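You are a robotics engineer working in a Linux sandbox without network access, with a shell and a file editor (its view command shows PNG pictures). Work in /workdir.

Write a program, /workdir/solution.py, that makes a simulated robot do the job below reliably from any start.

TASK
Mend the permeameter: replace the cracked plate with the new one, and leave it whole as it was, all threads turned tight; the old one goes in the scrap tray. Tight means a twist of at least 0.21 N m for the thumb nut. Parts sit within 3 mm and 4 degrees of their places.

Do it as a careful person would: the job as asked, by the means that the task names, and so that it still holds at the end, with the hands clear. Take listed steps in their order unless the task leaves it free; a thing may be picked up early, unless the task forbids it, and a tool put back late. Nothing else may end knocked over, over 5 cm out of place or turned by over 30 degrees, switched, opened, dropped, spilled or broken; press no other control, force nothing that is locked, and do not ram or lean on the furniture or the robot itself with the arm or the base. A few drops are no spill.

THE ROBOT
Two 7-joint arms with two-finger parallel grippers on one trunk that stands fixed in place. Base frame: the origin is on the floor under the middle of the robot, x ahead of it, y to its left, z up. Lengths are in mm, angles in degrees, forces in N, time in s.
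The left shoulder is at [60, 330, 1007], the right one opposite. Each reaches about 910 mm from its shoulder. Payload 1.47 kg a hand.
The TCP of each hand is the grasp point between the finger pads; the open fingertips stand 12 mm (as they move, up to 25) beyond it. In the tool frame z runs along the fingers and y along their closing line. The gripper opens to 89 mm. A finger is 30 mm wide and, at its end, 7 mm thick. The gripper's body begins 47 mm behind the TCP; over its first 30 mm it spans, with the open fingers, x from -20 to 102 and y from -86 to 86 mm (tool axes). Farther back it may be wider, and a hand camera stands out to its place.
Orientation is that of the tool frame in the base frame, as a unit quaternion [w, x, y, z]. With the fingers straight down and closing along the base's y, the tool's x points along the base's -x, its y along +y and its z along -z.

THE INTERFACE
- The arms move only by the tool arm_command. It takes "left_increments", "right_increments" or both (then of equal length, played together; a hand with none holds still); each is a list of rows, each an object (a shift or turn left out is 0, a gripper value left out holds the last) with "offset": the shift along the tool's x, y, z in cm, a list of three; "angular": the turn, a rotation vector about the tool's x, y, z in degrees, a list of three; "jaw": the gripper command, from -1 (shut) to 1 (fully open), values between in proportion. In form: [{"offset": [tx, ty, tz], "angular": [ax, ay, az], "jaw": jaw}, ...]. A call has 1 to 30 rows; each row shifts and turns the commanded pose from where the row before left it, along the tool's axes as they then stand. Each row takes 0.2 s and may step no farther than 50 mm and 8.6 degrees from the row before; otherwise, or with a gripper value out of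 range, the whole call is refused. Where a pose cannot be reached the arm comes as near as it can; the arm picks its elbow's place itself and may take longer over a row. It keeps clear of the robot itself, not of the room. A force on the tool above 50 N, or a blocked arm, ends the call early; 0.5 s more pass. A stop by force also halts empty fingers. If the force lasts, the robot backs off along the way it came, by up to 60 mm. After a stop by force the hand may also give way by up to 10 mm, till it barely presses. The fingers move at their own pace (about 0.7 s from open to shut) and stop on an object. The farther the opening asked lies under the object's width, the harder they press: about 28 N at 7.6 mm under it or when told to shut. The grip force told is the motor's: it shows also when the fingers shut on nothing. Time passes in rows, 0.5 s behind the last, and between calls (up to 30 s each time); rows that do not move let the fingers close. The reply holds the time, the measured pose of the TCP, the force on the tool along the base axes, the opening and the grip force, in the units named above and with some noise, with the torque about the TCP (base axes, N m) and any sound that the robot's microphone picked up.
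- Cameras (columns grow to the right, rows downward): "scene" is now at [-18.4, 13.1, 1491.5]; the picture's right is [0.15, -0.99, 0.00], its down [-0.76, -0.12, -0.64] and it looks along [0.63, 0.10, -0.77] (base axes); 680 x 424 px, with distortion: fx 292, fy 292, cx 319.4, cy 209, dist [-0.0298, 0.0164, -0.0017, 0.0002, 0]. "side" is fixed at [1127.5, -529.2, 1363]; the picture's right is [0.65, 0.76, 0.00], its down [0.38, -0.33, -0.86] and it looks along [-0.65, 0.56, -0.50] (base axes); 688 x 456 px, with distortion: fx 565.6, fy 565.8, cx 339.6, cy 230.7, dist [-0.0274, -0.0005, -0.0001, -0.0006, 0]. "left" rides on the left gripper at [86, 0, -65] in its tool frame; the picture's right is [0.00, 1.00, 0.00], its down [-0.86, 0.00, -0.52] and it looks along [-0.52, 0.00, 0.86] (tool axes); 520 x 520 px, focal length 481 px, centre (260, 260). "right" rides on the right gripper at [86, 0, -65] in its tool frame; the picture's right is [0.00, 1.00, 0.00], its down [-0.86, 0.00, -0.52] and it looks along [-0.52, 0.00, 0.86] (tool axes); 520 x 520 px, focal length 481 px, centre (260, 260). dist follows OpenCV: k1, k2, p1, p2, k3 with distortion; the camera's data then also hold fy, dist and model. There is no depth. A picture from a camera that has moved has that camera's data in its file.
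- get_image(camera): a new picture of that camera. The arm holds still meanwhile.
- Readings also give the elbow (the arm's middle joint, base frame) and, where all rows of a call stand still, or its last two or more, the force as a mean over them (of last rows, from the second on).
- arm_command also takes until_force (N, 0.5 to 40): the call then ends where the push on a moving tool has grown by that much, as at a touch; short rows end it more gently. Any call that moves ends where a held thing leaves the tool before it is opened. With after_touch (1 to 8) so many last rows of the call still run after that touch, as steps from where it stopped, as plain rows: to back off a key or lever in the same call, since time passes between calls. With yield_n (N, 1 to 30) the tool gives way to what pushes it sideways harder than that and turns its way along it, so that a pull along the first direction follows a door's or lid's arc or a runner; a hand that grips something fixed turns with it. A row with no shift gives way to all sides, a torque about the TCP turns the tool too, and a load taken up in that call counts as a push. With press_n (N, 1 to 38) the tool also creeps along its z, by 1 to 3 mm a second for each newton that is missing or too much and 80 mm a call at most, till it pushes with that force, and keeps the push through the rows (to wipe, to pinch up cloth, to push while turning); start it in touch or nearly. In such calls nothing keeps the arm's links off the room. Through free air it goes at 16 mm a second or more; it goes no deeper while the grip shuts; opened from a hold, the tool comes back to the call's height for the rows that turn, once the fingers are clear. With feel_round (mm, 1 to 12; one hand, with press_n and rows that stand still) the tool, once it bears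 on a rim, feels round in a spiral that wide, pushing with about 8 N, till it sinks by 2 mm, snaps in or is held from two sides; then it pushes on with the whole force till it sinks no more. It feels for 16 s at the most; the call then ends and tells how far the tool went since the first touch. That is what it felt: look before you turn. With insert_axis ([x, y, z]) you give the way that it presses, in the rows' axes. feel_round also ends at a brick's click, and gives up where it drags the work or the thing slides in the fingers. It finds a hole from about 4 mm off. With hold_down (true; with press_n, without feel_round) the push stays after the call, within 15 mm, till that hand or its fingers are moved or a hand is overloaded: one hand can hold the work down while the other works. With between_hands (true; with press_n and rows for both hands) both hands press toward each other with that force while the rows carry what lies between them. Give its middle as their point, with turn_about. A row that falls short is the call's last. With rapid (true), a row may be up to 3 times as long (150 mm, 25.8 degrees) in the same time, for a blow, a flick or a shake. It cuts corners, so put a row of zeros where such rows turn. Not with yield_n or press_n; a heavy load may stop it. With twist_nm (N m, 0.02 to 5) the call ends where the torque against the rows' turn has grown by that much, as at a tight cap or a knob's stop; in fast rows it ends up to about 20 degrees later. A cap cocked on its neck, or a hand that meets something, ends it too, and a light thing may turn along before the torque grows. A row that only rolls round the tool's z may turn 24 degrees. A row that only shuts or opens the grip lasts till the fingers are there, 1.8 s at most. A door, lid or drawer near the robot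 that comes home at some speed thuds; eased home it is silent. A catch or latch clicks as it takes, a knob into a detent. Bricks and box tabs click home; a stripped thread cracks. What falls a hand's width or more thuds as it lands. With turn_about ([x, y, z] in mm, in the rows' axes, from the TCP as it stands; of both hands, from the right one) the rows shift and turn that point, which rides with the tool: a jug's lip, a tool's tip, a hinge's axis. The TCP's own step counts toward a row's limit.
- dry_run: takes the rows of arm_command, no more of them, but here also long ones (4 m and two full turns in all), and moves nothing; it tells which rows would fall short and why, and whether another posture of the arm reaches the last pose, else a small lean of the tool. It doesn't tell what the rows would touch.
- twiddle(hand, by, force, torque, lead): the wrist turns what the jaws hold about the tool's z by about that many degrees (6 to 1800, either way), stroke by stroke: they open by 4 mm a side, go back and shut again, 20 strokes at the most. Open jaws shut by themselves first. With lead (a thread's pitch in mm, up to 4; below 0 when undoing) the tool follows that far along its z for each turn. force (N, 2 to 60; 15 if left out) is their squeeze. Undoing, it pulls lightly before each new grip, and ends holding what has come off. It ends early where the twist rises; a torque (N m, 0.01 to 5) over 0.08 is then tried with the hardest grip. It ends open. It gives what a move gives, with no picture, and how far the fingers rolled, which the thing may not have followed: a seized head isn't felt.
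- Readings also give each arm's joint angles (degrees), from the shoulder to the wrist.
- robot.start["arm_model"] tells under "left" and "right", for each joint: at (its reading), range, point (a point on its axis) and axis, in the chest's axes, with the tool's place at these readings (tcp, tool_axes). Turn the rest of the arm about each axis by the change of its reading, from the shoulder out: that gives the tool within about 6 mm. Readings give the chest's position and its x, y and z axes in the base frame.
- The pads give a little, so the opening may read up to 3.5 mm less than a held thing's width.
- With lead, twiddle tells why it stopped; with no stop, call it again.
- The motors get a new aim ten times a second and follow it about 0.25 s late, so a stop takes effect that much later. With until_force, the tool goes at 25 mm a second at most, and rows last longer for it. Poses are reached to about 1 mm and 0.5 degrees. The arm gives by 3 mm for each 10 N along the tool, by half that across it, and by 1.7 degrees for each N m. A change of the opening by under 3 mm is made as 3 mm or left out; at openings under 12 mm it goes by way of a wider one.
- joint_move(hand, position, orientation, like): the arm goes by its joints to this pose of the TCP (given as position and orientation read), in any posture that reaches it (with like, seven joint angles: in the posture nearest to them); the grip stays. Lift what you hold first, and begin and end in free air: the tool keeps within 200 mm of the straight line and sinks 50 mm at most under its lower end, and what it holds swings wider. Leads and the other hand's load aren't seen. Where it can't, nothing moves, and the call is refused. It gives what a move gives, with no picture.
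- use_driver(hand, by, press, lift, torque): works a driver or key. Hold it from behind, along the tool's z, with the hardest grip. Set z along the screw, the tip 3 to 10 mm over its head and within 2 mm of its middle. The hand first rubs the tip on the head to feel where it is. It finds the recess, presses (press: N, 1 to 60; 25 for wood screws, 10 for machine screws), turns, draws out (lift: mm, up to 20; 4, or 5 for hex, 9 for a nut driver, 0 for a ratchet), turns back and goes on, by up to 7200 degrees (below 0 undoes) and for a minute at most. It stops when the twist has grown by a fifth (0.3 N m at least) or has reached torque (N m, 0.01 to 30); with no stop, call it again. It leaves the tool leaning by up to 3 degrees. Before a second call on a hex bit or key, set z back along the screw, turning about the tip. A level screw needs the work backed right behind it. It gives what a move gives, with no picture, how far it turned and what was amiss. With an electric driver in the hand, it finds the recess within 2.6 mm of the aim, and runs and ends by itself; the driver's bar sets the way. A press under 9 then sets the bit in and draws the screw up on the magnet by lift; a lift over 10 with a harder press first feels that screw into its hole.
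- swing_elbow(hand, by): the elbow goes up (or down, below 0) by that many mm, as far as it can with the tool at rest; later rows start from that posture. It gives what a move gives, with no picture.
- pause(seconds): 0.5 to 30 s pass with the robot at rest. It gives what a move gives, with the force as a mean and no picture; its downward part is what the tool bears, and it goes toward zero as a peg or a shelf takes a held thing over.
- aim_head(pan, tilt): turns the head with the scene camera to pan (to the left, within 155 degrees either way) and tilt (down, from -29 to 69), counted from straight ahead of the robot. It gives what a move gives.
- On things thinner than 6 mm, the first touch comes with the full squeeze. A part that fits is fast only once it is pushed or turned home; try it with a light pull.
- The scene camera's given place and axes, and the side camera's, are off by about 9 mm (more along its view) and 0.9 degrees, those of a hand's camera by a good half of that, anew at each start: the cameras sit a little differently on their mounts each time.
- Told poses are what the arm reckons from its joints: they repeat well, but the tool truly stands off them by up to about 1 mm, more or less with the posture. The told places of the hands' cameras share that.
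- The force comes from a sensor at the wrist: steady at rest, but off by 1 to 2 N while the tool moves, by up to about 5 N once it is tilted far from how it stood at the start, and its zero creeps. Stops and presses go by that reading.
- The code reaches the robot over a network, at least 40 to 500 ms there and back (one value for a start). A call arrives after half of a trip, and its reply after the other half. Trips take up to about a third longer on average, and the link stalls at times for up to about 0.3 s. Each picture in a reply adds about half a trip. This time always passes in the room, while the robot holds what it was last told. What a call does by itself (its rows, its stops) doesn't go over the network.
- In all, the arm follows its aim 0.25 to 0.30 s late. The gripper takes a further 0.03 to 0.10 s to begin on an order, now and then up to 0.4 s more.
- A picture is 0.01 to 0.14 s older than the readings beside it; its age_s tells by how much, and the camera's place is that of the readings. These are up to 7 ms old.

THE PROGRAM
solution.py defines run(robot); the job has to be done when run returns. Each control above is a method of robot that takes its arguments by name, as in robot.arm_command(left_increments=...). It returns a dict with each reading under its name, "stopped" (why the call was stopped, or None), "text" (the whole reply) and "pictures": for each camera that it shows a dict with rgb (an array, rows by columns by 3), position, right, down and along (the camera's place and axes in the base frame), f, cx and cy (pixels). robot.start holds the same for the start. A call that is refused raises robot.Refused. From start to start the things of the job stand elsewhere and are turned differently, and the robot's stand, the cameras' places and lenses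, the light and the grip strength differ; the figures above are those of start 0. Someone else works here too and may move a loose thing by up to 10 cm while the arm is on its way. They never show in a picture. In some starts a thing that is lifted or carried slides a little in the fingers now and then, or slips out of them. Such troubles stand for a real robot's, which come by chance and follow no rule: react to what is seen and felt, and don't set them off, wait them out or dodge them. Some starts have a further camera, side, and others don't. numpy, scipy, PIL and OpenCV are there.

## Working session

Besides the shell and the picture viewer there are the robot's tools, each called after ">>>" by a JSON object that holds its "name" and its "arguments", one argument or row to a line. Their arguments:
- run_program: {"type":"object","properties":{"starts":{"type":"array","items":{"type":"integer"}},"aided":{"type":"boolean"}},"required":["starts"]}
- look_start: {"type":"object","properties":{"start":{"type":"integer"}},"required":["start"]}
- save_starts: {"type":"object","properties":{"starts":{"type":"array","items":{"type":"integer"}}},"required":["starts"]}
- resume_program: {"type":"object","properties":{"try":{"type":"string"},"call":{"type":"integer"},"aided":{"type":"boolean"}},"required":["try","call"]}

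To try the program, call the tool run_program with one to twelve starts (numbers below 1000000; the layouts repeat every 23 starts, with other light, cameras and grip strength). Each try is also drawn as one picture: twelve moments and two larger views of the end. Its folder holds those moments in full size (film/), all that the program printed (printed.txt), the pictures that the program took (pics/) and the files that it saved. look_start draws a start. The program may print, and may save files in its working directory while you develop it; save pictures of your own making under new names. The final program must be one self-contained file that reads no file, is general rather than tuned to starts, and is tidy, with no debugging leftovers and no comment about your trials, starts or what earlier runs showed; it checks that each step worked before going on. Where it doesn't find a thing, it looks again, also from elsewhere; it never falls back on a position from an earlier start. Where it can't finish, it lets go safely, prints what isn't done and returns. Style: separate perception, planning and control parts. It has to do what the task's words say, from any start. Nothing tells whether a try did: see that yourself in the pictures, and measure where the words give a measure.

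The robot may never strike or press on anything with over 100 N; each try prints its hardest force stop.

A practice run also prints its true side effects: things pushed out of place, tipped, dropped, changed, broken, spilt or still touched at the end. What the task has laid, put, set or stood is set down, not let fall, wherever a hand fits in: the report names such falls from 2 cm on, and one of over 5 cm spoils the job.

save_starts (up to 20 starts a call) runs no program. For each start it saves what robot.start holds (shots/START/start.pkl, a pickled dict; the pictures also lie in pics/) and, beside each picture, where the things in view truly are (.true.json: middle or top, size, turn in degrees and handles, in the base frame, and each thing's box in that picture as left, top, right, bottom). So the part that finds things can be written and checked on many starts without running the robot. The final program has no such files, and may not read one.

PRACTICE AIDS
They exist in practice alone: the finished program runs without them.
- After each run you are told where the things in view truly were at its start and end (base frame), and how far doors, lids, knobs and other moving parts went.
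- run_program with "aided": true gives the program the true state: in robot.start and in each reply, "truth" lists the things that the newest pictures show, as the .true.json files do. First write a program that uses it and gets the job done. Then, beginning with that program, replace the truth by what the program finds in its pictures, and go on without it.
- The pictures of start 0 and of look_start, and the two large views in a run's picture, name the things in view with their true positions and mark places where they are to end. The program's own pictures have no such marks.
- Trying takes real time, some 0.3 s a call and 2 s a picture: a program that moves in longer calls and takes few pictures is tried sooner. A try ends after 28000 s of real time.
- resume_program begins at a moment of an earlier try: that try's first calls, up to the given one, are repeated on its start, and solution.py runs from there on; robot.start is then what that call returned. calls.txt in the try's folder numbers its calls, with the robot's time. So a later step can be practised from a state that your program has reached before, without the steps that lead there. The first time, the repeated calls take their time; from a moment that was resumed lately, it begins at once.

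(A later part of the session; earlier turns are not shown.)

```bash
cd /workdir; cat src/p3_see.py
```

```text
# ======================================================================
# PERCEPTION
# ======================================================================

SEARCH_REACH = 130.0


def finger_boxes(opening):
    return [Prism(rectangle(34, 46, 0, sign * (opening / 2 + 22.5)), -50, fingertip(opening) + 1.5, "") for sign in (1, -1)]


def hidden(eye, points, prisms):
    """Which of the points the prisms hide from the eye; all in the prisms' frame."""
    rays = points - eye
    ends = 1 - 0.8 / np.linalg.norm(rays, axis=1)
    out = np.zeros(len(points), bool)
    for prism in prisms:
        if prism.high <= prism.low:
            continue
        normals, offsets = prism.faces
        rate = rays @ normals.T
        cut = (offsets - 0.3 - normals @ eye) / np.where(np.abs(rate) < 1e-9, 1e-9, rate)
        enter = np.where(rate < 0, cut, 0).max(1)
        leave = np.where(rate >= 0, cut, np.inf).min(1)
        out |= enter < np.minimum(leave, ends)
    return out


class Picture:
    """A picture with its camera. `screens` are (pose, prisms) known to stand in the view; `cast` is the camera's tint."""

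    def __init__(self, data, tcp=None, opening=None, mount=np.eye(4), cast=None):
        axes = Rotation.from_matrix(np.column_stack([data["right"], data["down"], data["along"]])).as_matrix()
        self.told, self.screens = pose(data["position"], axes), []
        if tcp is not None:
            self.tool = pose(tcp, axes @ CAMERA[:3, :3].T)
            self.told, self.screens = self.tool @ CAMERA, [(self.tool, finger_boxes(opening))]
        self.camera = self.told @ mount
        self.focal = np.array([data["f"], data.get("fy", data["f"])])
        self.centre = np.array([data["cx"], data["cy"]])
        self.distortion = np.array(data.get("dist", np.zeros(5)), float)
        self.rgb = cv2.GaussianBlur(np.float32(data["rgb"]), (0, 0), 0.7)
        self.tones, self.cast = self._tones(cv2.GaussianBlur(self.rgb, (0, 0), 0.8), cast)
        self.colours = {}
        self.grain = float(np.median(np.linalg.norm(self.rgb[:, 2:] - self.rgb[:, :-2], axis=2))) / 2

    @staticmethod
    def _tones(rgb, cast):
        """Log brightness, red over green and red over blue, counted from the grey of the bench; and that grey's tint."""
        log = np.log(rgb + 4)
        tones = np.dstack([log.mean(2), log[..., 0] - log[..., 1], log[..., 0] - log[..., 2]])
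        sample = tones[::3, ::3].reshape(-1, 3)
        tint = np.abs(sample[:, 1:] - (np.median(sample[:, 1:], 0) if cast is None else cast)).max(1)
        greys = sample[tint <= max(0.25, np.percentile(tint, 2))]
        grey = np.median(greys[greys[:, 0] > np.percentile(greys[:, 0], 70) - 0.5], 0)
        return tones - grey, grey[1:] if cast is None else cast

    def project(self, points):
        local = apply(inverse(self.camera), points)
        x, y = np.moveaxis(local[..., :2] / np.maximum(local[..., 2:], 1.0), -1, 0)
        k1, k2, p1, p2, k3 = self.distortion
        r2 = np.minimum(x * x + y * y, 4.0)
        gain = 1 + r2 * (k1 + r2 * (k2 + r2 * k3))
        bent = np.stack([x * gain + 2 * p1 * x * y + p2 * (r2 + 2 * x * x), y * gain + p1 * (r2 + 2 * y * y) + 2 * p2 * x * y], -1)
        return bent * self.focal + self.centre

    def shows(self, points, margin=3):
        pixels = self.project(points)
        out = np.all((pixels >= margin) & (pixels <= np.array(self.rgb.shape[1::-1]) - 1 - margin), axis=1)
        for place, prisms in self.screens:
            back = inverse(place)
            out[out] = ~hidden(apply(back, self.camera[:3, 3]), apply(back, points[out]), prisms)
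        return out

    @staticmethod
    def sample(layer, pixels):
        return cv2.remap(layer, np.float32(pixels), None, cv2.INTER_LINEAR, borderMode=cv2.BORDER_REPLICATE)

    def colour(self, name):
        """How much each pixel looks like the named colour, from 0 to 1."""
        if name in self.colours:
            return self.colours[name]
        light, red, warm = np.moveaxis(self.tones, -1, 0)

        def above(value, limit, width):
            return np.clip((value - limit) / width + 0.5, 0, 1)

        self.colours[name] = np.float32({
            "blue": lambda: above(-warm, 0.5, 0.3),
            "red": lambda: above(red, 0.62, 0.2),
            "brown": lambda: above(warm, 0.33, 0.15) * above(-red, -0.55, 0.1),
            "black": lambda: above(-light, 0.45, 0.3) * above(-np.abs(warm), -0.3, 0.15),
            "dark": lambda: above(-light, 0.25, 0.2) * above(-np.abs(warm), -0.3, 0.15),
            "white": lambda: above(light, 0.1, 0.25) * above(warm, 0.07, 0.08) * above(-warm, -0.32, 0.1),
            "pale": lambda: above(light, -0.6, 0.3) * above(-np.abs(warm - 0.17), -0.18, 0.1),
        }[name]())
        return self.colours[name]


def visible_edges(picture, shape, place, rough=False):
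    """Points and tangents, in the part's frame, of the edges that the picture should show.

    If `rough`, only the outline of what has the part's colour.
    """
    eye = apply(inverse(place), picture.camera[:3, 3])
    pixel = np.linalg.norm(eye - shape.level * UP) / picture.focal[0]
    points, tangents = [np.zeros((0, 3))], [np.zeros((0, 3))]
    for prism in shape.prisms:
        wanted = prism.edges if not rough else "fsb" if "c" in prism.edges else ""
        flat, along = along_outline(prism.outline, 6 * pixel)
        scale = (prism.high - prism.low) / (pixel * np.linalg.norm(eye - prism.high * UP))
        wall = scale * np.sum((eye[:2] - flat) * along[:, ::-1] * [1, -1], 1)
        far, near = (wall > 0.5) != (eye[2] > prism.high), (wall > 0.5) != (eye[2] < prism.low)
        for name, level, keep in (("t", prism.high, far | (wall > 4)), ("f", prism.high, far), ("b", prism.low, near)):
            if name in wanted:
                points.append(np.column_stack([flat[keep], np.full(keep.sum(), level)]))
                tangents.append(np.column_stack([along[keep], np.zeros(keep.sum())]) * np.sign(eye[2] - level))
        middle = prism.outline.mean(0) - eye[:2]
        angle = wrap(np.degrees(np.arctan2(*(prism.outline - eye[:2]).T[::-1])) - bearing(middle))
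        count = int(scale * np.linalg.norm(middle) / 6)
        if "s" in wanted and count and np.ptp(angle) < 150:
            levels = prism.low + (np.arange(count) + 0.5) / count * (prism.high - prism.low)
            for corner, sign in ((angle.argmin(), 1), (angle.argmax(), -1)):
                points.append(np.column_stack([np.tile(prism.outline[corner], (count, 1)), levels]))
                tangents.append(np.tile(sign * UP, (count, 1)))
    points, tangents = np.vstack(points), np.vstack(tangents)
    keep = picture.shows(apply(place, points)) & ~hidden(eye, points, shape.prisms)
    return points[keep], tangents[keep]


def edge_offsets(picture, pixels, normals, window, colour=None):
    """Along each outward normal: the way to the likeliest edge within about `window` pixels, and its weight.

    With a colour, only a place where that colour ends counts as an edge.
    """
    steps = np.arange(-np.ceil(2 * window) - 2, np.ceil(2 * window) + 3)
    line = pixels[:, None] + steps[:, None] * normals[:, None]
    across = (normals[:, ::-1] * [1, -1])[:, None]
    layer = picture.colour(colour) if colour else picture.rgb
    profile = np.mean([picture.sample(layer, line + k * across) for k in (-1.2, 0, 1.2)], 0)
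    drop = (profile[:, :-2] - profile[:, 2:]) / 2
    slope, floor = (drop, 0.05) if colour else (np.linalg.norm(drop, axis=2), 1.0 + 1.5 * picture.grain)
    before, peak, after, steps = slope[:, :-2], slope[:, 1:-1], slope[:, 2:], steps[2:-2]
    merit = (peak >= before) * (peak > after) * np.sqrt(np.maximum(peak - floor, 0)) * np.exp(-0.5 * (steps / window) ** 2)
    best = np.arange(len(pixels)), merit.argmax(1)
    bend = np.minimum(before[best] - 2 * peak[best] + after[best], -1e-6)
    offset = steps[best[1]] + np.clip(0.5 * (before[best] - after[best]) / bend, -0.5, 0.5)
    return offset, (merit[best] > 0) * np.clip((peak[best] - floor) / (2 * floor), 0, 1)


def twist(vector):
    return pose(vector[:3], rot(vector[3:]))


@dataclass
class Fit:
    place: np.ndarray
    mount: np.ndarray
    support: float      # the share of the model's edges that were found where they should be
    edges: int


def fit_edges(pictures, shape, guess, spread, mount_spread=np.zeros(6), rough=False):
    """Shift the part (and, if allowed, the camera on its mount) till its edges lie on those of the pictures.

    The spreads say how far each of x, y, z and the three turns may be off, in the part's or camera's axes.
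    A rough guess is first drawn to the outline of the part's colour.
    """
    prior = 1 / np.maximum(np.r_[spread, mount_spread], 1e-4) ** 2
    state, found, total = np.zeros(12), 0, 0
    mount = inverse(pictures[0].told) @ pictures[0].camera
    rounds = [(w, shape.colour) for w in (20, 14, 10, 6, 4)] if rough else [(6, None), (4, None)]
    for window, colour in rounds + [(w, None) for w in (3, 2.5, 2, 1.5, 1.2, 1.2)]:
        normal, pull = np.diag(prior), -prior * state
        place, found, total = guess @ twist(state[:6]), 0, 0
        for picture in pictures:
            picture.camera = picture.told @ mount @ twist(state[6:])
            points, tangents = visible_edges(picture, shape, place, bool(colour))
            if not len(points):
                continue
            world = apply(place, points)
            pixels = picture.project(world)
            normals = (picture.project(apply(place, points + 0.1 * tangents)) - pixels)[:, ::-1] * [-1, 1]
            normals /= np.maximum(np.linalg.norm(normals, axis=1, keepdims=True), 1e-9)
            offset, weight = edge_offsets(picture, pixels, normals, window, colour)
            found, total = found + np.sum((weight > 0) * (np.abs(offset) < 1.5)), total + len(points)
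            local = apply(inverse(picture.camera), world)
            by_camera = np.column_stack([normals, -np.sum(normals * local[:, :2], 1) / local[:, 2]]) * picture.focal[0] / local[:, 2:]
            by_part = by_camera @ picture.camera[:3, :3].T @ place[:3, :3]
            slopes = np.hstack([by_part, np.radians(np.cross(points, by_part)), -by_camera, -np.radians(np.cross(local, by_camera))])
            weight = weight / (1 + (offset / (0.7 * window)) ** 2) / (16 if colour else 4)
            normal, pull = normal + slopes.T @ (weight[:, None] * slopes), pull + slopes.T @ (weight * offset)
        state += np.linalg.solve(normal, pull)
    return Fit(guess @ twist(state[:6]), mount @ twist(state[6:]), found / max(total, 1), total)


def level_grid(middle, reach, step, z):
    """Points of a level square, indexed [y, x]."""
    offsets = np.arange(-reach, reach + step / 2, step)
    x, y = np.meshgrid(middle[0] + offsets, middle[1] + offsets)
    return np.dstack([x, y, np.full_like(x, z)])


def stamp(outline, yaw, step, grow=0.0):
    """A turned outline, grown by a margin, as a mask on a grid."""
    half = int((np.linalg.norm(outline, axis=1).max() + 14) / step) + 1
    corners = outline @ rot(yaw * UP)[:2, :2].T / step + half
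    mask = cv2.fillPoly(np.zeros((2 * half + 1,) * 2, np.uint8), [np.int32(np.round(corners * 16))], 1, shift=4)
    return ndimage.distance_transform_edt(mask == 0) * step <= grow


def blobs(picture, shape, floor, middle, reach, count=3):
    """The likeliest places of a part standing at height `floor`, by the colour and outline of its face."""
    step = max(2.0, reach / 100)
    grid = level_grid(middle, reach + 80, step, floor + shape.level)
    seen = np.float32(picture.shows(grid.reshape(-1, 3)).reshape(grid.shape[:2]))
    colour = picture.sample(picture.colour(shape.colour), picture.project(grid)) * seen

    def mean_over(mask):
        kernel = np.float32(mask) / mask.sum()
        share = cv2.filter2D(seen, -1, kernel, borderType=cv2.BORDER_CONSTANT)
        return cv2.filter2D(colour, -1, kernel, borderType=cv2.BORDER_CONSTANT) / np.maximum(share, 0.2), share

    yaws = np.arange(0, 180, 7.5) if shape.period == 180 else [0.0]
    scores = []
    for yaw in yaws:
        inside, share = mean_over(stamp(shape.face, yaw, step))
        around, _ = mean_over(stamp(shape.face, yaw, step, 12) & ~stamp(shape.face, yaw, step, 2))
        scores.append((inside - around) * np.clip(share / 0.7, 0, 1))
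    best, turn = np.max(scores, 0), np.argmax(scores, 0)
    best[np.linalg.norm(grid[..., :2] - middle[:2], axis=2) > reach] = 0
    found = []
    while len(found) < count and best.max() > 0.25:
        cell = np.unravel_index(best.argmax(), best.shape)
        found.append((float(best[cell]), upright(grid[cell] - shape.level * UP, yaws[turn[cell]])))
        best[np.linalg.norm(grid - grid[cell], axis=2) < 1.5 * np.linalg.norm(shape.face, axis=1).min()] = 0
    return found


def purity(picture, shape, place):
    """How much of the part's visible face has the part's colour; white may lie in shade, and black may gleam."""
    points = face_points(shape.face, shape.level, (0.5, 0.65, 0.8))
    eye = apply(inverse(place), picture.camera[:3, 3])
    points = apply(place, points[picture.shows(apply(place, points)) & ~hidden(eye, points, shape.prisms)])
    if len(points) < 8:
        return 0.0
    colour = picture.colour({"white": "pale", "black": "dark"}.get(shape.colour, shape.colour))
    return float(picture.sample(colour, picture.project(points)[None]).mean())


def best_fit(picture, shape, guesses, spread, rough=False):
    """The best of the fits from several guesses, or None if none has both the edges and the colour."""
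    if shape is NUT:
        guesses = [guess @ upright((0, 0, 0), turn) for guess in guesses for turn in (0, 17, 34)]
    fits = [fit_edges([picture], shape, guess, spread, rough=rough) for guess in guesses]
    fits = [fit for fit in fits if fit.edges >= 22 and fit.support > 0.62 and purity(picture, shape, fit.place) > 0.55]
    return max(fits, key=lambda fit: fit.support, default=None)


def find(picture, shape, expected, reach, depth=0.3, possible=lambda point: True):
    """Where an upright part stands, within `reach` of where it is expected; None if it is not seen.

    `depth` is how far its height may seem to be off; `possible` tells whether it can stand at a point.
    """
    spread = [6, 6, depth, 0, 0, 10 if shape.period else 0]
    fit = best_fit(picture, shape, [expected], spread)
    if fit is None or fit.support < 0.85 or not possible(fit.place[:3, 3]):
        fits = [fit]
        for _, place in blobs(picture, shape, expected[2, 3], expected[:3, 3], reach):
            hidden_turn = shape.period == 180 and len(shape.face) == len(BASE.face)
            turns = np.arange(0, 180, 10) if hidden_turn else [0]
            fits.append(best_fit(picture, shape, [place @ upright((0, 0, 0), turn) for turn in turns], spread, True))
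        fits = [f for f in fits if f and possible(f.place[:3, 3])]
        fit = max(fits, key=lambda f: f.support - span(f.place[:3, 3], expected[:3, 3]) / 1000, default=None)
    if fit is None:
        return None
    turn = wrap(yaw_of(fit.place) - yaw_of(expected), shape.period) if shape.period else 0.0
    return upright(fit.place[:3, 3], yaw_of(expected) + turn)


def find_whole(picture, shape, expected, reach):
    """As `find`, but only if most of the thing is in the picture."""
    place = find(picture, shape, expected, reach)
    rim = face_points(shape.face, shape.level, [1])
    return place if place is not None and picture.shows(apply(place, rim)).mean() > 0.7 else None


def find_cell(picture, stacks, expected):
    """Where the cell stands, if it is seen with one of these stacks of parts on it."""
    shape, spread = cell_shape(stacks[0]), [3, 3, 0, 0, 0, 3]
    fit = fit_edges([picture], shape, expected, spread)
    if fit.support < 0.9:
        guesses = [fit.place @ upright((x, y, 0), turn) for x, y in circle(5, count=6) for turn in (-3, 3)]
        fit = max([fit] + [fit_edges([picture], shape, guess, spread) for guess in guesses], key=lambda f: f.support)
    if fit.edges >= 50 and fit.support > 0.75:
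        return fit.place
    places = (find(picture, cell_shape(stack), expected, SEARCH_REACH) for stack in stacks)
    return next((place for place in places if place is not None), None)


def find_on_cell(picture, part, seat):
    """The pose of a part that lies on the cell, be it seated or caught higher up; None if it is not there."""
    spread = [3, 3, 3, 3, 3, 10 if part.shape.period else 0]
    fit = best_fit(picture, part.shape, [seat], spread)
    if fit is None or fit.support < 0.8:
        rises = np.linspace(0, part.entry - part.seat[2], 5)
        fits = [fit, best_fit(picture, part.shape, [shifted(seat, rise * UP) for rise in rises], [8, 8, 4, 8, 8, spread[5]], True)]
        fit = max((f for f in fits if f), key=lambda f: f.support, default=None)
    if fit is None:
        return None
    height, play = (fit.place[2, 3], 3) if part.shape is NUT else (seat[2, 3], 0)
    if abs(fit.place[2, 3] - height) < 4.5 and tilt_of(fit.place) < 5:
        guesses = [upright([*place[:2, 3], height], yaw_of(fit.place)) for place in (fit.place, seat)]
        level = best_fit(picture, part.shape, guesses, [3, 3, play, 0, 0, spread[5]])
        if level is not None and level.support > min(fit.support - 0.1, 0.8):
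            return level.place
    return fit.place


def lumps(pictures, shape, middle, count=5):
    """The likeliest middles of something of the part's colour near a point of the bench, where the pictures agree."""
    step, radii = 4.0, np.linalg.norm(shape.face, axis=1)
    grid = np.stack([level_grid(middle, SEARCH_REACH, step, middle[2] + z) for z in np.arange(2, POST_TOP + 15, step)])
    points = grid.reshape(-1, 3)
    colours = np.array([picture.sample(picture.colour(shape.colour), picture.project(np.vstack(grid))).ravel() for picture in pictures])
    likely, hull = np.sum(colours > 0.5, 0) >= 3, np.zeros(len(points))
    seen = np.array([picture.shows(points[likely]) for picture in pictures])
    hull[likely] = (np.sum(colours[:, likely] * seen, 0) / np.maximum(seen.sum(0), 3)) ** 4
    bulk = ndimage.gaussian_filter(hull.reshape(grid.shape[:3]), 0.4 * radii.min() / step, mode="constant").ravel()
    for _ in range(count):
        near = np.linalg.norm(points - points[bulk.argmax()], axis=1) < 1.4 * radii.max()
        if bulk.max() > 0.15:
            yield np.average(points[near], 0, hull[near] ** 2)
        bulk[near] = 0


def colour_within(picture, shape, place):
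    """How much each pixel within the part's outline has the part's colour."""
    mask = np.zeros(picture.rgb.shape[:2], np.uint8)
    for prism in (prism for prism in shape.prisms if "c" in prism.edges):
        cv2.fillConvexPoly(mask, cv2.convexHull(np.int32(picture.project(apply(place, corners_of([prism]))))), 1)
    return picture.colour(shape.colour)[mask > 0]


def find_fallen(pictures, part, middle, gap):
    """The pose of a part that stands, lies or leans near a point of the bench; None if it is not made out.

    `gap` tells how far some points are from the bench and the other things: the part has to rest on them.
    """
    shape, spread = part.all_round, [8, 8, 8, 20, 20, 20 * bool(part.shape.period)]
    spins = np.arange(0, max(shape.period, 1), 20)

    def merit(fit):
        return fit.support - 0.03 * min(abs(gap(apply(fit.place, corners_of(shape.prisms)))), 8)

    for point in lumps(pictures, shape, middle):
        clear = [picture for picture in pictures if picture.shows(point[None], 15)[0]]
        if len(clear) < 2 or gap(point[None]) < 0:
            continue
        fits = []
        for tilt in range(0, 91 if part.reversible else 181, 30):
            guesses = [pose(point, rot(tilt * direction(heading))) @ upright(-part.waist * UP, spin)
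                       for heading in range(0, 360 if tilt % 180 else 1, 30) for spin in spins]
            guesses.sort(key=lambda place: sum(np.sum(0.5 - colour_within(picture, shape, place)) for picture in clear))
            fits += [fit_edges(clear, shape, guess, spread, rough=True) for guess in guesses[:4]]
        guesses = [fit.place for fit in sorted(fits, key=merit)[-3:]]
        guesses += [part.overturned(guess) for guess in guesses if not part.reversible]
        fit = max((fit_edges(clear, shape, guess, spread) for guess in guesses), key=merit)
        colour = np.concatenate([colour_within(picture, shape, fit.place) for picture in clear])
        if fit.edges >= 80 and fit.support > 0.75 and colour.mean() > 0.5:
            return fit.place
    return None


def find_in_hand(picture, shape, held):
    """A gripped part's pose in the tool's axes, given how it was thought to sit; None if it is not made out.

    The pads leave it free only to slide between them and to tip about their closing line.
    """
    guess, yaw = picture.tool @ held, {HEAD.period: 2, NUT.period: 10}.get(shape.period, 0)
    slides = [(x, 0, z) for x in (0, -4, 4) for z in (0, -3, -6, -9, 3)]
    best, needed = None, 0.0
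    for shifts, tips in ((slides[:1], [0]), (slides, [0]), (slides, [-20, -12, -5, 5, 12, 20])):
        guesses = [guess @ pose(shift, rot([0, tip, 0])) for shift in shifts for tip in tips]
        spread = [3, 1.5, 3, 0, 5 * any(tips), yaw]
        fit = best_fit(picture, shape, guesses, spread)
        if fit is not None and fit.support > needed + 0.1 * any(tips):
            best, needed = fit_edges([picture], shape, fit.place, spread), fit.support
        if needed > 0.82:
            break
    if best is None:
        return None
    change = inverse(guess) @ best.place
    tip = np.degrees(np.arctan2(change[0, 2], change[2, 2]))
    return held @ pose(change[:3, 3], rot([0, tip, 0])) @ upright((0, 0, 0), yaw_of(change) if shape is HEAD else 0.0)


def calibrate(pictures, places, shape):
    """The camera's true seat on the hand, and the part's pose, from views all round and what each of them found."""
    rows = [np.hstack([np.eye(3), -picture.told[:3, :3]]) for picture in pictures] + [np.eye(6)[3:] / 20]
    values = [apply(place, shape.level * UP) for place in places] + [np.zeros(3)]
    solution = np.linalg.lstsq(np.vstack(rows), np.concatenate(values), rcond=None)[0]
    for picture in pictures:
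        picture.camera = picture.told @ pose(solution[3:])
    yaw = yaw_of(places[0]) + np.mean([wrap(yaw_of(place) - yaw_of(places[0]), 180) for place in places])
    return fit_edges(pictures, shape, upright(solution[:3] - shape.level * UP, yaw), [4, 4, 4, 0, 0, 3],
                     [4, 4, 6, 0.6, 0.6, 0.6], rough=True)


def plain_votes(picture, grid, start):
    """+1 where the picture shows bare top joined to the cells marked `start`, -1 where it shows anything else."""
    pixels = picture.project(grid)
    seen = picture.shows(grid.reshape(-1, 3)).reshape(grid.shape[:2])
    smooth = cv2.GaussianBlur(picture.tones, (0, 0), max(1.0, picture.focal[0] / 240)) * [1, 3, 3]
    slope = np.sqrt(sum(np.sum(np.gradient(smooth, axis=k) ** 2, 2) for k in (0, 1)))
    slope = picture.sample(cv2.dilate(np.float32(slope), np.ones((3, 3))), pixels)
    tones = picture.sample(np.float32(smooth), pixels)
    if not np.any(seen & start):
        return np.zeros(grid.shape[:2])
    like = np.abs(tones - np.median(tones[seen & start], 0)).max(2) < 0.33
    plain = ndimage.binary_opening(seen & like & (slope < 0.006 + 2.2 * np.median(slope[seen & start])), iterations=2)
    labels, _ = ndimage.label(plain)
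    joined = np.isin(labels, labels[plain & start])
    return np.where(joined, 1.0, -1.0) * ndimage.binary_erosion(seen, iterations=3)
```

```bash
cd /workdir; cat src/p4_plan.py
```

```text
# ======================================================================
# PLANNING
# ======================================================================

TRAVEL_HEIGHT = 172.0       # of the empty hand over the bench: it then clears the cell
TALLEST = 290.0             # that an unknown thing on the bench is taken to be
CARRY_HEIGHT = 35.0         # of a held part: it clears the tray, and has not far to fall should it slip
CARRY_STEP = 37.0           # the longest row with a held part; near the bench they are a third of that
ROLLS = (180, 160, 200, 140, 220, 120, 240, 100, 260, 80, 280, 60, 300)     # at 180 the hand's camera points outward
LEANS = tuple(range(0, 34, 2))
DETOURS = (0, 45, -45, 90, -90, 140, -140)
GATE = 85.0                 # how far to the side a part has left the cell
NEAREST_REACH = 380.0       # from the shoulder
LEAST_SLACK = -14.0         # as much as leaning the hand makes up for at a nut
MOST_SLACK = 350.0          # with more, the arm is cramped
MAP_STEP = 4.0


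def azimuth(side, point):
    return bearing(point - SHOULDER[side])


def slack(side, tool):
    """How far the arm is from its full stretch at this pose."""
    axis = tool[:3, 2]
    arm = tool[:3, 3] - WRIST_BACK * axis - SHOULDER[side]
    along = arm @ axis
    return ARM_LENGTH - np.hypot(along, np.linalg.norm(arm - along * axis) - WRIST_ASIDE)


def in_reach(side, tool, pivot):
    """The pose, leaned outward about a point by as much as the arm needs to reach it."""
    for _ in range(40):
        if slack(side, tool) < 5:
            tool = turned_about(tool, pivot, lean_toward(azimuth(side, pivot), 1.0))
    return tool


def raised_to(side, tool, z):
    tool = at_height(tool, z)
    return in_reach(side, tool, tool[:3, 3])


def aloft(side, tool, level):
    """The pose, raised to travel over a bench at this level."""
    return raised_to(side, tool, max(level + TRAVEL_HEIGHT, tool[2, 3]))


def backed_off(tool):
    return tool @ pose(-50 * UP)


def rest_pose(side, roll):
    """Up and to the side, out of the other arm's way and of the head's view."""
    point = SHOULDER[side] + [270, np.copysign(100, SHOULDER[side][1]), 113]
    return tool_pose(point, azimuth(side, point) + np.clip(roll, 60, 300))


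def way(side, roll, corners, step, turn):
    """Poses along straight legs, turning the way round that keeps the wrist, now at this roll, off its limit."""
    tools = [corners[0]]
    for start, end in zip(corners, corners[1:]):
        (yaw0, swing0), (yaw1, swing1) = yaw_and_swing(start), yaw_and_swing(end)
        now, then = azimuth(side, start[:3, 3]) + roll, azimuth(side, end[:3, 3])
        yaw0, yaw1 = now + wrap(yaw0 - now), then + (yaw1 - then) % 360
        shift = end[:3, 3] - start[:3, 3]
        if abs(wrap(yaw1 - yaw0)) < 3 and np.linalg.norm(shift[:2]) < 10:
            yaw1 = yaw0 + wrap(yaw1 - yaw0)
        count = int(max(np.linalg.norm(shift) / step, np.hypot(yaw1 - yaw0, np.linalg.norm(swing1 - swing0)) / turn)) + 1
        tools += [tool_pose(start[:3, 3] + t * shift, yaw0 + t * (yaw1 - yaw0), swing0 + t * (swing1 - swing0))
                  for t in np.arange(1, count + 1) / count]
        roll = yaw1 - then
    return tools


def stride(a, b):
    """The level way from one pose to another, or the way that takes as long as their turn."""
    return max(span(a[:3, 3], b[:3, 3]), abs(wrap(yaw_of(a) - yaw_of(b))) * CARRY_STEP / 8, 1.0)


def view_pose(side, target, level, distance, roll, pitch=0.0, aside=0.0):
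    """A pose from which the hand's camera looks at a point, or a little aside of it; None if there is none."""
    yaw = azimuth(side, target) + roll
    turn = tool_pose((0, 0, 0), yaw, lean_toward(yaw, pitch))
    for away in np.arange(distance, distance + 130, 10):
        tool = in_reach(side, shifted(turn, target - apply(turn @ CAMERA, [aside, 0, away])), target)
        if tool[2, 3] > level + TRAVEL_HEIGHT - 10:
            return tool if slack(side, tool) >= 5 and tilt_of(tool) < 36 else None
    return None


def views_all_round(side, target, level, backward):
    views = [(220, 50, 0, 30), (190, 115, 12, -30), (230, 180, -8, 0), (190, 245, 12, 30), (220, 310, -8, -30)]
    return [view_pose(side, target, level, *view) for view in views[::-1 if backward else 1]]


def nominal_hold(part, lean=0.0):
    """The part's pose in the tool's axes, when gripped with the fingers leaning about their closing line."""
    tool, tip = tool_pose((0, 0, 0), 0.0, lean_toward(180, lean)), fingertip(part.width)
    pinch, lowest = apply(tool, [[-min(0.4 * lean, 8), 0, tip], [-15, 0, tip]])
    return inverse(shifted(tool, [-pinch[0], 0, part.tips - lowest[2]]))


def tipped(part, held, lean):
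    """The hold with which a part is leaned more or less than it was gripped, its lowest edge as low as before."""
    turn, corners = pose(matrix=rot(lean * held[1, :3])), corners_of(part.all_round.prisms)
    return held @ inverse(shifted(turn, (corners[:, 2].min() - apply(turn, corners)[:, 2].min()) * UP))


def rescue_holds(part):
    """Ways to hold a part that lies or leans: the width gripped, the hold, the hold to set it down by, and a merit.

    The hand can't lean by over 60 degrees, so the part may be set down tipped: it then sinks onto its foot,
    or, if it lay upside down, stays on its side for a second go. An overturned head is taken by its disc.
    """
    grips = [(part.width, part.waist, 0, lean) for lean in range(0, 181, 15)]
    if part.shape is HEAD:
        grips += [(2 * HEAD_DISC_RADIUS, 2.5, 90, lean) for lean in range(90, 181, 15)]
    for (width, waist, yaw, lean), aside, depth in itertools.product(grips, (0, 6, -6, 11, -11), (9, 5, 2)):
        turn = tool_pose((0, 0, 0), 0.0, lean_toward(180, lean))[:3, :3].T
        held = pose([-aside, 0, fingertip(width) - depth], turn) @ upright(-waist * UP, yaw)
        release = tipped(part, held, -max(0, (lean - 30) / 2, lean - 60))
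        release = release @ pose(min(apply(inverse(release), hand_points(width))[:, 2].min(), 0) * UP)
        sink = apply(inverse(release) @ held, waist * UP)[2] - waist
        if sink < 27:
            yield width, held, release, depth / 3 - abs(aside) / 7 - lean / 20 - max(lean - 105, 0) / 8 - sink / 10


def tool_for(side, held, point, roll):
    """The tool's pose, at a roll, when the part that it holds stands at a point."""
    return upright(point, azimuth(side, point) + roll - yaw_and_swing(inverse(held))[0]) @ inverse(held)


def tool_over(side, part, held, point, yaw):
    """As `tool_for`, but by the hand's yaw; at the arm's full stretch, hand and part lean a little."""
    return in_reach(side, upright(point, yaw) @ inverse(held), point + (part.tips + 6) * UP)


def rolls_along(side, place):
    """The rolls at which the pads are parallel to a thing's long side, the easiest first."""
    roll = (yaw_of(place) - azimuth(side, place[:3, 3])) % 180
    return sorted((r for r in (roll, roll + 180) if 40 <= r <= 320), key=lambda r: abs(r - 180))


def lean_needed(side, part, point):
    fits = (lean for lean in LEANS if slack(side, tool_for(side, nominal_hold(part, lean), point, 180)) >= 7)
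    return next(fits, np.inf)


def nut_slack(side, cell):
    """The arm's slack where it has to lift the farther nut straight off its post."""
    return min(slack(side, tool_pose(apply(cell, [x, 0, POST_TOP + 35]), 0.0)) for x in (-POST_X, POST_X))


def drawn_near(side, cell):
    """The place to which the cell has to be slid for this arm to work on it."""
    while nut_slack(side, cell) < 3:
        cell = shifted(cell, -direction(azimuth(side, cell[:3, 3])))
    return cell


def gaps(points, solids, undersides=False):
    """How far each point is from the solids, given as (pose, prisms); without undersides they reach down for ever."""
    least, faces = np.full(len(points), np.inf), slice(None if undersides else -1)
    for place, prisms in solids:
        local = apply(inverse(place), points)
        for normals, offsets in (prism.faces for prism in prisms):
            least = np.minimum(least, (local @ normals[faces].T - offsets[faces]).max(1))
    return least


class Bench:
    """What is known of the bench and of the things on it."""

    def __init__(self):
        self.nuts = [Part("thumb nut", NUT, 31, 3.0, 11.0, (x, 0, 93), POST_TOP) for x in (POST_X, -POST_X)]
        self.head = Part("head", HEAD, 32, 12.5, 16.0, (0, 0, 71), POST_TOP - HEAD_DISC_TOP)
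        self.ring = Part("soil ring", RING, 54, 16.0, 20.0, (0, 0, 31), PIN_TOP)
        self.old_plate = Part("cracked plate", OLD_PLATE, 54, 0.5, 4.5, (0, 0, GASKET_TOP), PIN_TOP)
        self.new_plate = Part("new plate", NEW_PLATE, 54, 0.5, 4.5, (0, 0, GASKET_TOP), PIN_TOP)
        self.tray = Part("scrap tray", TRAY)
        self.stack = [self.old_plate, self.ring, self.head, *self.nuts]     # what is on the base, from the bottom up
        self.loose = [self.new_plate, self.tray]                            # what stands on the bench
        self.cell = Part("cell", cell_shape(self.stack, untouched=True))
        self.level = USUAL_BENCH_HEIGHT
        self.grid = None
        self.room = self.inland = self.headroom = None      # maps of the distance to anything, to the edge, and to unknown things

    def seat_of(self, part):
        return self.cell.place @ pose(part.seat)

    def in_tray(self, point):
        return self.tray.place is not None and bool(np.all(np.abs(apply(inverse(self.tray.place), point)[:2]) < [55, 38]))

    def standing(self, part, place):
        """The pose, brought to the height of the bench or of the tray's floor."""
        return at_height(place, self.level + TRAY_FLOOR * (part is not self.tray and self.in_tray(place[:3, 3])))

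    def stands(self, part, place):
        return tilt_of(place) < 6 and abs(place[2, 3] - self.standing(part, place)[2, 3]) < 4

    def others(self, *but):
        return [(part.place, TRAY_WALLS if part is self.tray else part.shape.prisms)
                for part in self.loose if part not in but and part.place is not None]

    def solids(self, *but):
        return [(self.cell.place, CELL_BULK)] + self.others(*but)

    def cell_solid(self):
        return self.cell.place, cell_shape(self.stack).prisms

    def screens(self, sought):
        """The things that are high enough to hide something."""
        return self.others(sought, self.old_plate, self.new_plate, *self.nuts)

    def gap(self, part, points):
        """How near the points come to the bench or to any known thing but this part."""
        return min(points[:, 2].min() - self.level, gaps(points, [self.cell_solid()] + self.others(part)).min())

    def may_stand(self, part, point):
        """A thing can't stand within the cell, and one nut is not to be taken for the other."""
        twins = [(other.place, other.shape.prisms) for other in self.loose if other is not part and other.shape is part.shape]
        return part is self.cell or gaps(point[None], twins + [self.cell_solid()])[0] > 5

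    def chart(self, close_ups, overview):
        """Map the bare top, and whatever else stands on it, from pictures taken round the cell."""
        self.grid = level_grid(self.cell.place[:3, 3], 560, MAP_STEP, self.level)
        apart = gaps(self.grid.reshape(-1, 3), self.solids()).reshape(self.grid.shape[:2])
        start = (apart > 15) & (np.linalg.norm(self.grid - self.cell.place[:3, 3], axis=2) < 110)
        for picture in (*close_ups, overview):
            picture.screens += [(self.cell.place, self.cell.shape.prisms)] + self.others()
        near = sum(plain_votes(picture, self.grid, start) for picture in close_ups)
        votes = near + 0.5 * plain_votes(overview, self.grid, start)
        bare = (votes > 0) & ndimage.binary_dilation(near > 0, iterations=3)
        strange = ndimage.binary_opening((votes < 0) & (apart > 35) & np.maximum.accumulate(bare, axis=1), iterations=7)
        top = cv2.fillConvexPoly(np.zeros(bare.shape, np.uint8), cv2.convexHull(cv2.findNonZero(np.uint8(bare | (apart < 20)))), 1)
        self.room, self.inland = (ndimage.distance_transform_edt(area) * MAP_STEP for area in (bare, top))
        self.headroom = (ndimage.distance_transform_edt(~strange) - ndimage.distance_transform_edt(strange)) * MAP_STEP

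    def read(self, layer, points):
        cells = (points[:, :2] - self.grid[0, 0, :2]) / MAP_STEP
        return ndimage.map_coordinates(layer, cells.T[::-1], order=1)

    def may_lie(self, point):
        """What looks like a part is none if it is off the mapped top or on an unknown thing, such as a picture of it."""
        return self.grid is None or min(self.read(self.inland, point[None]), self.read(self.headroom, point[None])) > 0

    def may_hover(self, tool):
        """Whether the hand is high enough to clear anything, or else hardly over anything unknown."""
        points = apply(tool, hand_points(WIDE_OPEN))
        return self.grid is None or bool(np.all((points[:, 2] > self.level + TALLEST) | (self.read(self.headroom, points) > -25)))

    def rule_out(self, point):
        self.room = np.minimum(self.room, np.maximum(np.linalg.norm(self.grid - point, axis=2) - 30, 0))

    def clearance(self, tool, part, solids):
        """Room round the open hand. Unknown things are taken to rise steeply; they count against a pose but don't forbid it."""
        points = apply(tool, hand_points(part.opening))
        unknown = np.min(self.read(self.headroom, points) + 0.5 * (points[:, 2] - self.level))
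        return min(gaps(points, solids).min(), max(unknown, 1.0))

    def plan_reach(self, side, part, holds, point, rolls, solids):
        """The first hold and pose in reach with room for the hand, else the roomiest; None if there is none."""
        best, most = None, 0.0
        for held, roll in itertools.product(holds, rolls):
            tool = tool_for(side, held, point, roll)
            room = self.clearance(tool, part, solids) if slack(side, tool) >= 6 else 0.0
            if room >= 8:
                return held, tool
            if room > most:
                best, most = (held, tool), room
        return best

    def plan_grip(self, side, part, leans):
        rolls = rolls_along(side, part.place) if part.shape is HEAD else ROLLS
        return self.plan_reach(side, part, [nominal_hold(part, lean) for lean in leans], part.place[:3, 3], rolls, self.solids(part))

    def plan_scrap(self, side, held):
        point = apply(self.tray.place, TRAY_FLOOR * UP)
        return self.plan_reach(side, self.old_plate, [tipped(self.old_plate, held, lean) for lean in LEANS[:8]], point, ROLLS, self.solids())

    def plan_rescue(self, side, part, place):
        """For a part that lies or leans: the pose to grip it in, the width gripped and the hold to set it down by; or None.

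        Should both its ends look alike, it is taken to have toppled away from the cell.
        """
        places = [place, part.overturned(place)] if part.reversible else [place]
        onward = UP + 0.5 * direction(bearing(apply(place, part.waist * UP) - self.cell.place[:3, 3]))
        spins = range(0, 360, 180 if part.shape is HEAD else 10)
        for place in sorted(places, key=lambda p: -p[:3, 2] @ onward):
            plans = []
            for (width, held, release, merit), spin in itertools.product(rescue_holds(part), spins):
                tool = place @ upright((0, 0, 0), spin) @ inverse(held)
                if tool[2, 2] > -0.72 or slack(side, tool) < 8 or slack(side, backed_off(tool)) < 0:
                    continue
                roll = (yaw_and_swing(tool)[0] - azimuth(side, tool[:3, 3])) % 360
                opened, shut = apply(tool, hand_points(width + PLAY)), apply(tool, hand_points(width))
                own = gaps(opened, [(place, part.all_round.prisms)], undersides=True).min()
                room = self.gap(part, np.vstack([shut, opened, opened + (backed_off(tool) - tool)[:3, 3]]))
                if min(own, room) > 1.4 and 30 < roll < 330 and self.may_hover(tool):
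                    plans.append((merit + min(room, 5) - tilt_of(tool) / 30 - abs(tool[2, 1]) * 3, tool, width, release))
            if plans:
                return max(plans, key=lambda plan: plan[0])[1:]
        return None

    def plan_cell(self, side, part, point, held=None):
        """In the cell the fingers pass between the pins, across the line of the posts."""
        yaw = azimuth(side, self.cell.place[:3, 3]) + rolls_along(side, self.cell.place)[0]
        return tool_over(side, part, nominal_hold(part) if held is None else held, point, yaw)

    def gates(self, part, points):
        """By way of where a part gets from the cell to each point: one that can stay low passes between the posts."""
        side = np.sign(apply(inverse(self.cell.place), points)[..., 1:2])
        return self.cell.place[:3, 3] + GATE * (part.entry == PIN_TOP) * side * self.cell.place[:3, 1]

    def lane(self, part, point):
        """The strips of bench that a part passes over between the cell and a point."""
        gate, width = self.gates(part, point), 2 * np.linalg.norm(part.shape.face, axis=1).max()
        return [(upright((gate + end) / 2, bearing(end - gate)), [Prism(rectangle(span(gate, end) + width / 2, width), 0, 1)])
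                for end in (self.cell.place[:3, 3], point)]

    def plan_parking(self, side, part, held, taker):
        """A pose at which to set a held part down, if possible out of the way of the parts that leave the cell after it."""
        spots, lanes = [], []
        for later in self.stack:
            if later is self.old_plate:
                lanes += self.lane(later, self.tray.place[:3, 3]) + self.lane(later, self.new_plate.place[:3, 3])
            elif not later.thin and (plan := self.free_place(side, later, nominal_hold(later), side, spots, lanes)):
                spots.append((plan[0] @ nominal_hold(later), later.shape.prisms))
                lanes += self.lane(later, plan[1])
        plans = (self.free_place(side, part, held, taker, *kept) for kept in ((spots, lanes), (spots, []), ([], [])))
        return next(filter(None, plans), None)

    def free_place(self, side, part, held, taker, spots, lanes):
        """The tool's pose and the point for a part on bare top, where the taker's arm can grip it from straight above.

        Places that both arms reach are kept for handing the plates over.
        """
        points = self.grid[::2, ::2][self.room[::2, ::2] > 25]
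        gates = self.gates(part, points)
        far = {name: np.linalg.norm(points[:, :2] - shoulder[:2], axis=1) for name, shoulder in SHOULDER.items()}
        solids, rim = self.solids(part) + spots, face_points(part.shape.face, 1.0, [1])
        radius, size = np.linalg.norm(rim, axis=1).min(), np.linalg.norm(rim, axis=1).max()
        cost = np.linalg.norm(points - gates, axis=1)
        if part is self.new_plate:
            cost += np.linalg.norm(points - part.place[:3, 3], axis=1)
        else:
            shared = np.maximum(*far.values())
            cost += np.maximum(760 - shared if taker == side else 3 * (shared - 680), 0)
        cost += 40 * sum(gaps(gates + share * (points - gates), self.others(part)) < size + 8 for share in np.arange(0.1, 1, 0.15))
        holds = [tipped(part, held, lean) for lean in LEANS[:5]] if part.thin else [held]
        for apart, margin in ((40, 30), (30, 20), (20, 10)):
            good = (gaps(points, solids) > radius + apart) & (self.read(self.room, points) > radius + margin)
            good &= (far[taker] > NEAREST_REACH) & (far[taker] < 700) & (far[side] < 800) & (gaps(points, lanes) > radius + 8)
            for hold, point in itertools.product(holds, points[good][np.argsort(cost[good])]):
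                for roll in ROLLS[:9]:
                    tool = tool_for(side, hold, point, roll)
                    outline = apply(tool @ hold, rim)
                    if (12 <= slack(side, tool) <= MOST_SLACK and self.read(self.room, outline).min() >= margin and gaps(outline, lanes).min() >= 8
                            and gaps(outline, solids).min() >= apart and self.clearance(tool, part, solids) >= apart / 2):
                        return tool, point
        return None

    def lowest_safe(self, points):
        """How low each point may be as it passes over the bench."""
        height = np.clip(2 * (8 - self.read(self.headroom, points)), CARRY_HEIGHT, TRAVEL_HEIGHT)
        for place, prisms in [self.cell_solid()] + self.others():
            local = apply(inverse(place), points)
            for prism in prisms:
                normals, offsets = prism.faces
                over = (local @ normals[:-2].T - offsets[:-2]).max(1) < 14
                height[over] = np.maximum(height[over], prism.high + 9)
        return self.level + height

    def hazard(self, side, part, points):
        """How bad it is to carry a part over each point: should it slip, it is to land flat on the bench."""
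        points = points * [1, 1, 0] + self.level * UP
        cramped = np.linalg.norm(points[:, :2] - SHOULDER[side][:2], axis=1) < NEAREST_REACH - 70
        return 1.0 * (gaps(points, self.others(part)) < 12) + 3.0 * ((self.read(self.inland, points) < 15) | cramped)

    def exits(self, tool):
        """Where a part may be taken first, if it is on the cell: nowhere, out to either side, or out over the nearer end."""
        outward, across = (tool - self.cell.place)[:3, 3] * [1, 1, 0], GATE * self.cell.place[:3, 1]
        on_cell = np.linalg.norm(outward) < POST_X + 12
        return [shifted(tool, on_cell * shift) for shift in (0 * UP, across, -across, outward)]

    def plan_carry(self, side, roll, part, held, start, goal):
        """A low way for a held part, round other things and, if that is lower, between the posts; it ends over the goal."""
        underside = apply(held, np.vstack([face_points(prism.outline, prism.low, (1, 0.5)) for prism in part.shape.prisms]))
        points = np.vstack([underside, hand_points(part.width)])
        best, least = None, np.inf
        for (first, last), detour in itertools.product(zip(self.exits(start), self.exits(goal)), DETOURS):
            tools = way(side, roll, [start, first, last, goal], 12.0, 6.0)
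            legs = [len(way(side, roll, leg, 12.0, 6.0)) - 1 for leg in ([start, first], [last, goal])]
            bulge = np.pad(np.sin(np.linspace(0, np.pi, len(tools) - sum(legs))), legs)
            aside = detour * direction(bearing((last - first)[:3, 3]) + 90)
            tools = [shifted(tool, share * aside) for tool, share in zip(tools, bulge)]
            for _ in range(2):
                swept = np.vstack([apply(tool, points) for tool in tools])
                lifts = (self.lowest_safe(swept) - swept[:, 2]).reshape(len(tools), -1).max(1)
                heights = ndimage.maximum_filter1d(lifts + [tool[2, 3] for tool in tools], 3)
                tools = [raised_to(side, tool, z) for tool, z in zip(tools, heights)]
            cost = sum(stride(a, b) * (1 + 16 * self.hazard(side, part, apply(b, underside)).max()
                                       + (((b @ held)[2, 3] - self.level) / 23) ** 2 + tilt_of(b @ held) / 3) for a, b in zip(tools, tools[1:]))
            if cost < least:
                best, least = tools, cost
        kept = best[:1]
        for tool, after in zip(best[1:], best[2:]):
            low = (tool @ held)[2, 3] < self.level + CARRY_HEIGHT + 10
            if low or stride(kept[-1], after) > CARRY_STEP or np.ptp([each[2, 3] for each in (kept[-1], tool, after)]) > 2:
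                kept.append(tool)
        return kept + best[-1:]
```

```bash
cd /workdir; cat src/p5_control.py
```

```text
# ======================================================================
# CONTROL
# ======================================================================

TOUCH = 3.5         # N
SNUG = 0.08         # N m
TIGHT = 0.4         # N m, nearly twice what is asked
UNDO = 0.8          # N m


class Mishap(Exception):
    """A step did not go as it should; it can be tried again."""


class OutOfReach(Mishap):
    """The arm fell short of a pose."""


def rows_through(tools, step):
    """The rows that lead from the first pose through the others."""
    rows = []
    for here, there in zip(tools, tools[1:]):
        change = inverse(here) @ there
        shift, turn = change[:3, 3], rotvec(change[:3, :3])
        count = int(max(np.linalg.norm(shift) / step, np.linalg.norm(turn) / 8.4)) + 1
        rows += [{"offset": (rot(-k * turn / count) @ shift / count / 10).tolist(), "angular": (turn / count).tolist()} for k in range(count)]
    return rows


class Link:
    """The robot, with its latest readings."""

    def __init__(self, robot):
        self.robot, self.readings = robot, robot.start

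    def call(self, name, **arguments):
        try:
            self.readings = getattr(self.robot, name)(**arguments)
        except self.robot.Refused as refusal:
            raise Mishap(f"the robot refused: {refusal}") from refusal
        return self.readings

    def picture(self, camera):
        return self.robot.get_image(camera=camera)["pictures"][camera]

    def look_from_head(self, pan):
        self.call("aim_head", pan=pan, tilt=48)
        return Picture(self.picture("scene"))


class Hand:
    """One arm with its gripper and camera. `load` is the part in its fingers, `held` that part's pose there, `width` what they grip."""

    def __init__(self, link, side, bench):
        self.link, self.side, self.bench = link, side, bench
        self.aim, self.resting, self.strained = self.pose, False, False
        self.posture = [*self.read("joint angles")[:6].tolist(), 0.0]
        self.mount, self.cast, self.calibrated = np.eye(4), None, False
        self.load, self.held, self.width, self.balked = None, None, 0.0, False

    def read(self, name):
        return np.array(self.link.readings[f"{self.side}_{name}"], float)

    @property
    def pose(self):
        w, x, y, z = self.read("orientation")
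        return pose(self.read("position"), Rotation.from_quat([x, y, z, w]).as_matrix())

    @property
    def roll(self):
        return 180 + self.read("joint angles")[6] * (1 if self.side == "left" else -1)

    @property
    def opening(self):
        return float(self.read("grip_width"))

    @property
    def grips(self):
        return self.width - 5 < self.opening < self.width + 3 and self.read("gripper_force") > 5

    def play(self, rows, **options):
        """Run the rows; tells why they were stopped, if they were."""
        self.resting = False
        for first in range(0, len(rows), 30):
            batch = rows[first:first + 30]
            reply = self.link.call("arm_command", **{f"{self.side}_increments": batch}, **options)
            short = "out of reach" in reply["text"]
            for row in batch:
                self.aim = self.aim @ pose(10 * np.array(row.get("offset", [0, 0, 0])), rot(row.get("angular", [0, 0, 0])))
            if reply["stopped"] or short or "press_n" in options:
                self.aim = self.pose
            if self.load and not self.grips:
                lost = self.let_go()
                raise Mishap(f"the {lost.name} slipped out of the fingers")
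            if short:
                self.strained = True
                raise OutOfReach("a pose was out of reach")
            if reply["stopped"]:
                return reply["stopped"]
        return None

    def follow(self, tools, step):
        stopped = self.play(rows_through([self.aim, *tools], step))
        if stopped:
            raise Mishap(f"the arm was stopped: {stopped}")

    def move(self, target, step=30.0):
        self.follow(way(self.side, self.roll, [self.aim, target], step, 8.0)[1:], step)

    def carry(self, goal):
        self.follow(self.bench.plan_carry(self.side, self.roll, self.load, self.held, self.aim, goal), CARRY_STEP)

    def feel(self, target, step=1.0, force=TOUCH):
        """Move toward a pose; tells whether something was touched on the way."""
        return self.play(rows_through(way(self.side, self.roll, [self.aim, target], step, 8.0), step), until_force=force) is not None

    def approach(self, target):
        if self.feel(target, 4.0, TOUCH + 1.5):
            raise Mishap("something is in the hand's way")

    def trim(self, target):
        """Take out most of what the arm has fallen short of a pose."""
        for _ in range(4):
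            self.play([{}])
            error = inverse(self.pose) @ target
            shift, turn = error[:3, 3], rotvec(error[:3, :3])
            if np.linalg.norm(shift[:2]) < 0.45 and abs(shift[2]) < 1.0 and np.linalg.norm(turn) < 0.5:
                break
            self.move(self.aim @ pose(0.6 * shift, rot(0.6 * turn)))
        self.aim = target

    def rise(self):
        if self.aim[2, 3] < self.bench.level + TRAVEL_HEIGHT - 12:
            self.move(aloft(self.side, self.aim, self.bench.level), 20.0)

    def hover(self, target):
        if self.strained:
            self.unwind()
        self.rise()
        self.move(aloft(self.side, target, self.bench.level))

    def rest(self):
        if not self.resting:
            self.hover(rest_pose(self.side, self.roll))
            self.resting = True

    def unwind(self):
        """Lift the arm and give it back its first posture: it may have run into a joint's limit or let its elbow sink."""
        self.aim = self.pose
        with suppress(OutOfReach):
            self.move(raised_to(self.side, self.aim, max(self.aim[2, 3], self.bench.level + TRAVEL_HEIGHT + 120)), 20.0)
        if self.pose[2, 3] > self.bench.level + TRAVEL_HEIGHT + 45:
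            tool = rest_pose(self.side, 180)
            with suppress(Mishap):
                self.link.call("joint_move", hand=self.side, position=tool[:3, 3].tolist(), like=self.posture,
                               orientation=np.roll(Rotation.from_matrix(tool[:3, :3]).as_quat(), 1).tolist())
        self.aim, self.strained = self.pose, False

    def jaws(self, opening):
        self.play([{"jaw": float(np.clip(2 * opening / WIDE_OPEN - 1, -1, 1))}])

    def shut_on(self, part, width=None):
        self.width = width or part.width
        self.jaws(self.width - 15)
        if not self.grips:
            raise Mishap(f"the fingers closed to {self.opening:.0f} mm, not on the {part.name}")

    def let_go(self):
        """Open the fingers; the part is then thought to stand where it was held."""
        part, self.load = self.load, None
        place = self.pose @ self.held
        part.place = self.bench.standing(part, upright(place[:3, 3], yaw_of(place)))
        self.bench.loose.append(part)
        self.jaws(self.width + PLAY)
        return part

    def look(self):
        """A picture from the hand at rest. The aim is also drawn to the measured pose, from which stops and presses part it."""
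        self.play([{}])
        self.aim = shifted(self.aim, 0.5 * (self.pose - self.aim)[:3, 3])
        picture = Picture(self.link.picture(self.side), self.pose[:3, 3], self.opening, self.mount, self.cast)
        self.cast = picture.cast
        return picture

    def check_hold(self):
        """See how the part sits in the fingers; tells how far it has slid aside or outward from how it was thought to."""
        before, seen = self.held, find_in_hand(self.look(), self.load.shape, self.held)
        self.held = before if seen is None else seen
        aside, _, outward = (self.held - before)[:3, 3]
        return np.hypot(aside, max(outward, 0))

    def touch_down(self, tool, margin):
        """Come down gently on what should be met at this pose; tells how far above it that was."""
        if not (self.feel(shifted(tool, margin * UP), 4.0, TOUCH + 1.5) or self.feel(shifted(tool, -(margin + 3) * UP))):
            raise Mishap("there was nothing to be felt below")
        self.play([{}])
        self.aim = self.pose
        return self.aim[2, 3] - tool[2, 3]

    def put_down(self, tool):
        """Lower the held part till it stands, and leave it there. If it touches early at two places, it just hangs low."""
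        self.balked = self.touch_down(tool, 11.0) > 8 and not self.balked
        if self.balked:
            raise Mishap(f"the {self.load.name} came down on something")
        self.let_go()
        self.move(backed_off(self.aim), 8.0)
        self.rise()

    def ease_in(self, tool):
        """Lower the held part along its guides; tells whether it has come down to this pose.

        If it catches, it is pressed lightly, and then felt round. A part that slides in the fingers ends a little early.
        """
        if not self.feel(shifted(tool, -4 * UP), 1.3):
            return False
        for allowance, options in ((3.0, {}), (6.0, {"feel_round": 3})):
            if self.pose[2, 3] > tool[2, 3] + allowance:
                self.play([{}] * 10, press_n=8, **options)
        return self.pose[2, 3] < tool[2, 3] + 6.0

    def grasp(self, part, tool, floor):
        """Grip a part from above. A thin one is gripped at a height felt from the floor beside it."""
        if part.thin:
            low = part.tips - floor + (fingertip(part.width) - fingertip(part.opening)) * abs(tool[2, 2])
            error = self.touch_down(shifted(tool, -low * UP), 5.0)
            if error > 4:
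                raise Mishap(f"the fingers came down on something beside the {part.name}")
            tool = shifted(tool, error * UP)
            self.move(tool)
        else:
            self.approach(tool)
        self.shut_on(part)

    def twiddle(self, nut, seat, by, torque):
        """Turn a nut on the post over its seat; tells why that ended early, if it did."""
        calls, raised = int(np.ceil(abs(by) / 900)), nut.place[2, 3] - seat[2]
        for _ in range(calls):
            point = seat + np.clip(raised, 0, THREAD_TRAVEL) * UP
            tool = tool_over(self.side, nut, nominal_hold(nut), point, yaw_and_swing(self.aim)[0])
            self.move(tool)
            self.trim(tool)
            reply = self.link.call("twiddle", hand=self.side, by=float(by / calls), force=15 if by > 0 else 25, torque=torque,
                                   lead=float(np.copysign(PITCH, by)))
            self.aim = self.pose
            if reply["stopped"]:
                return reply["stopped"]
            raised -= reply["fingers rolled"] / 360 * PITCH
        return ""
```

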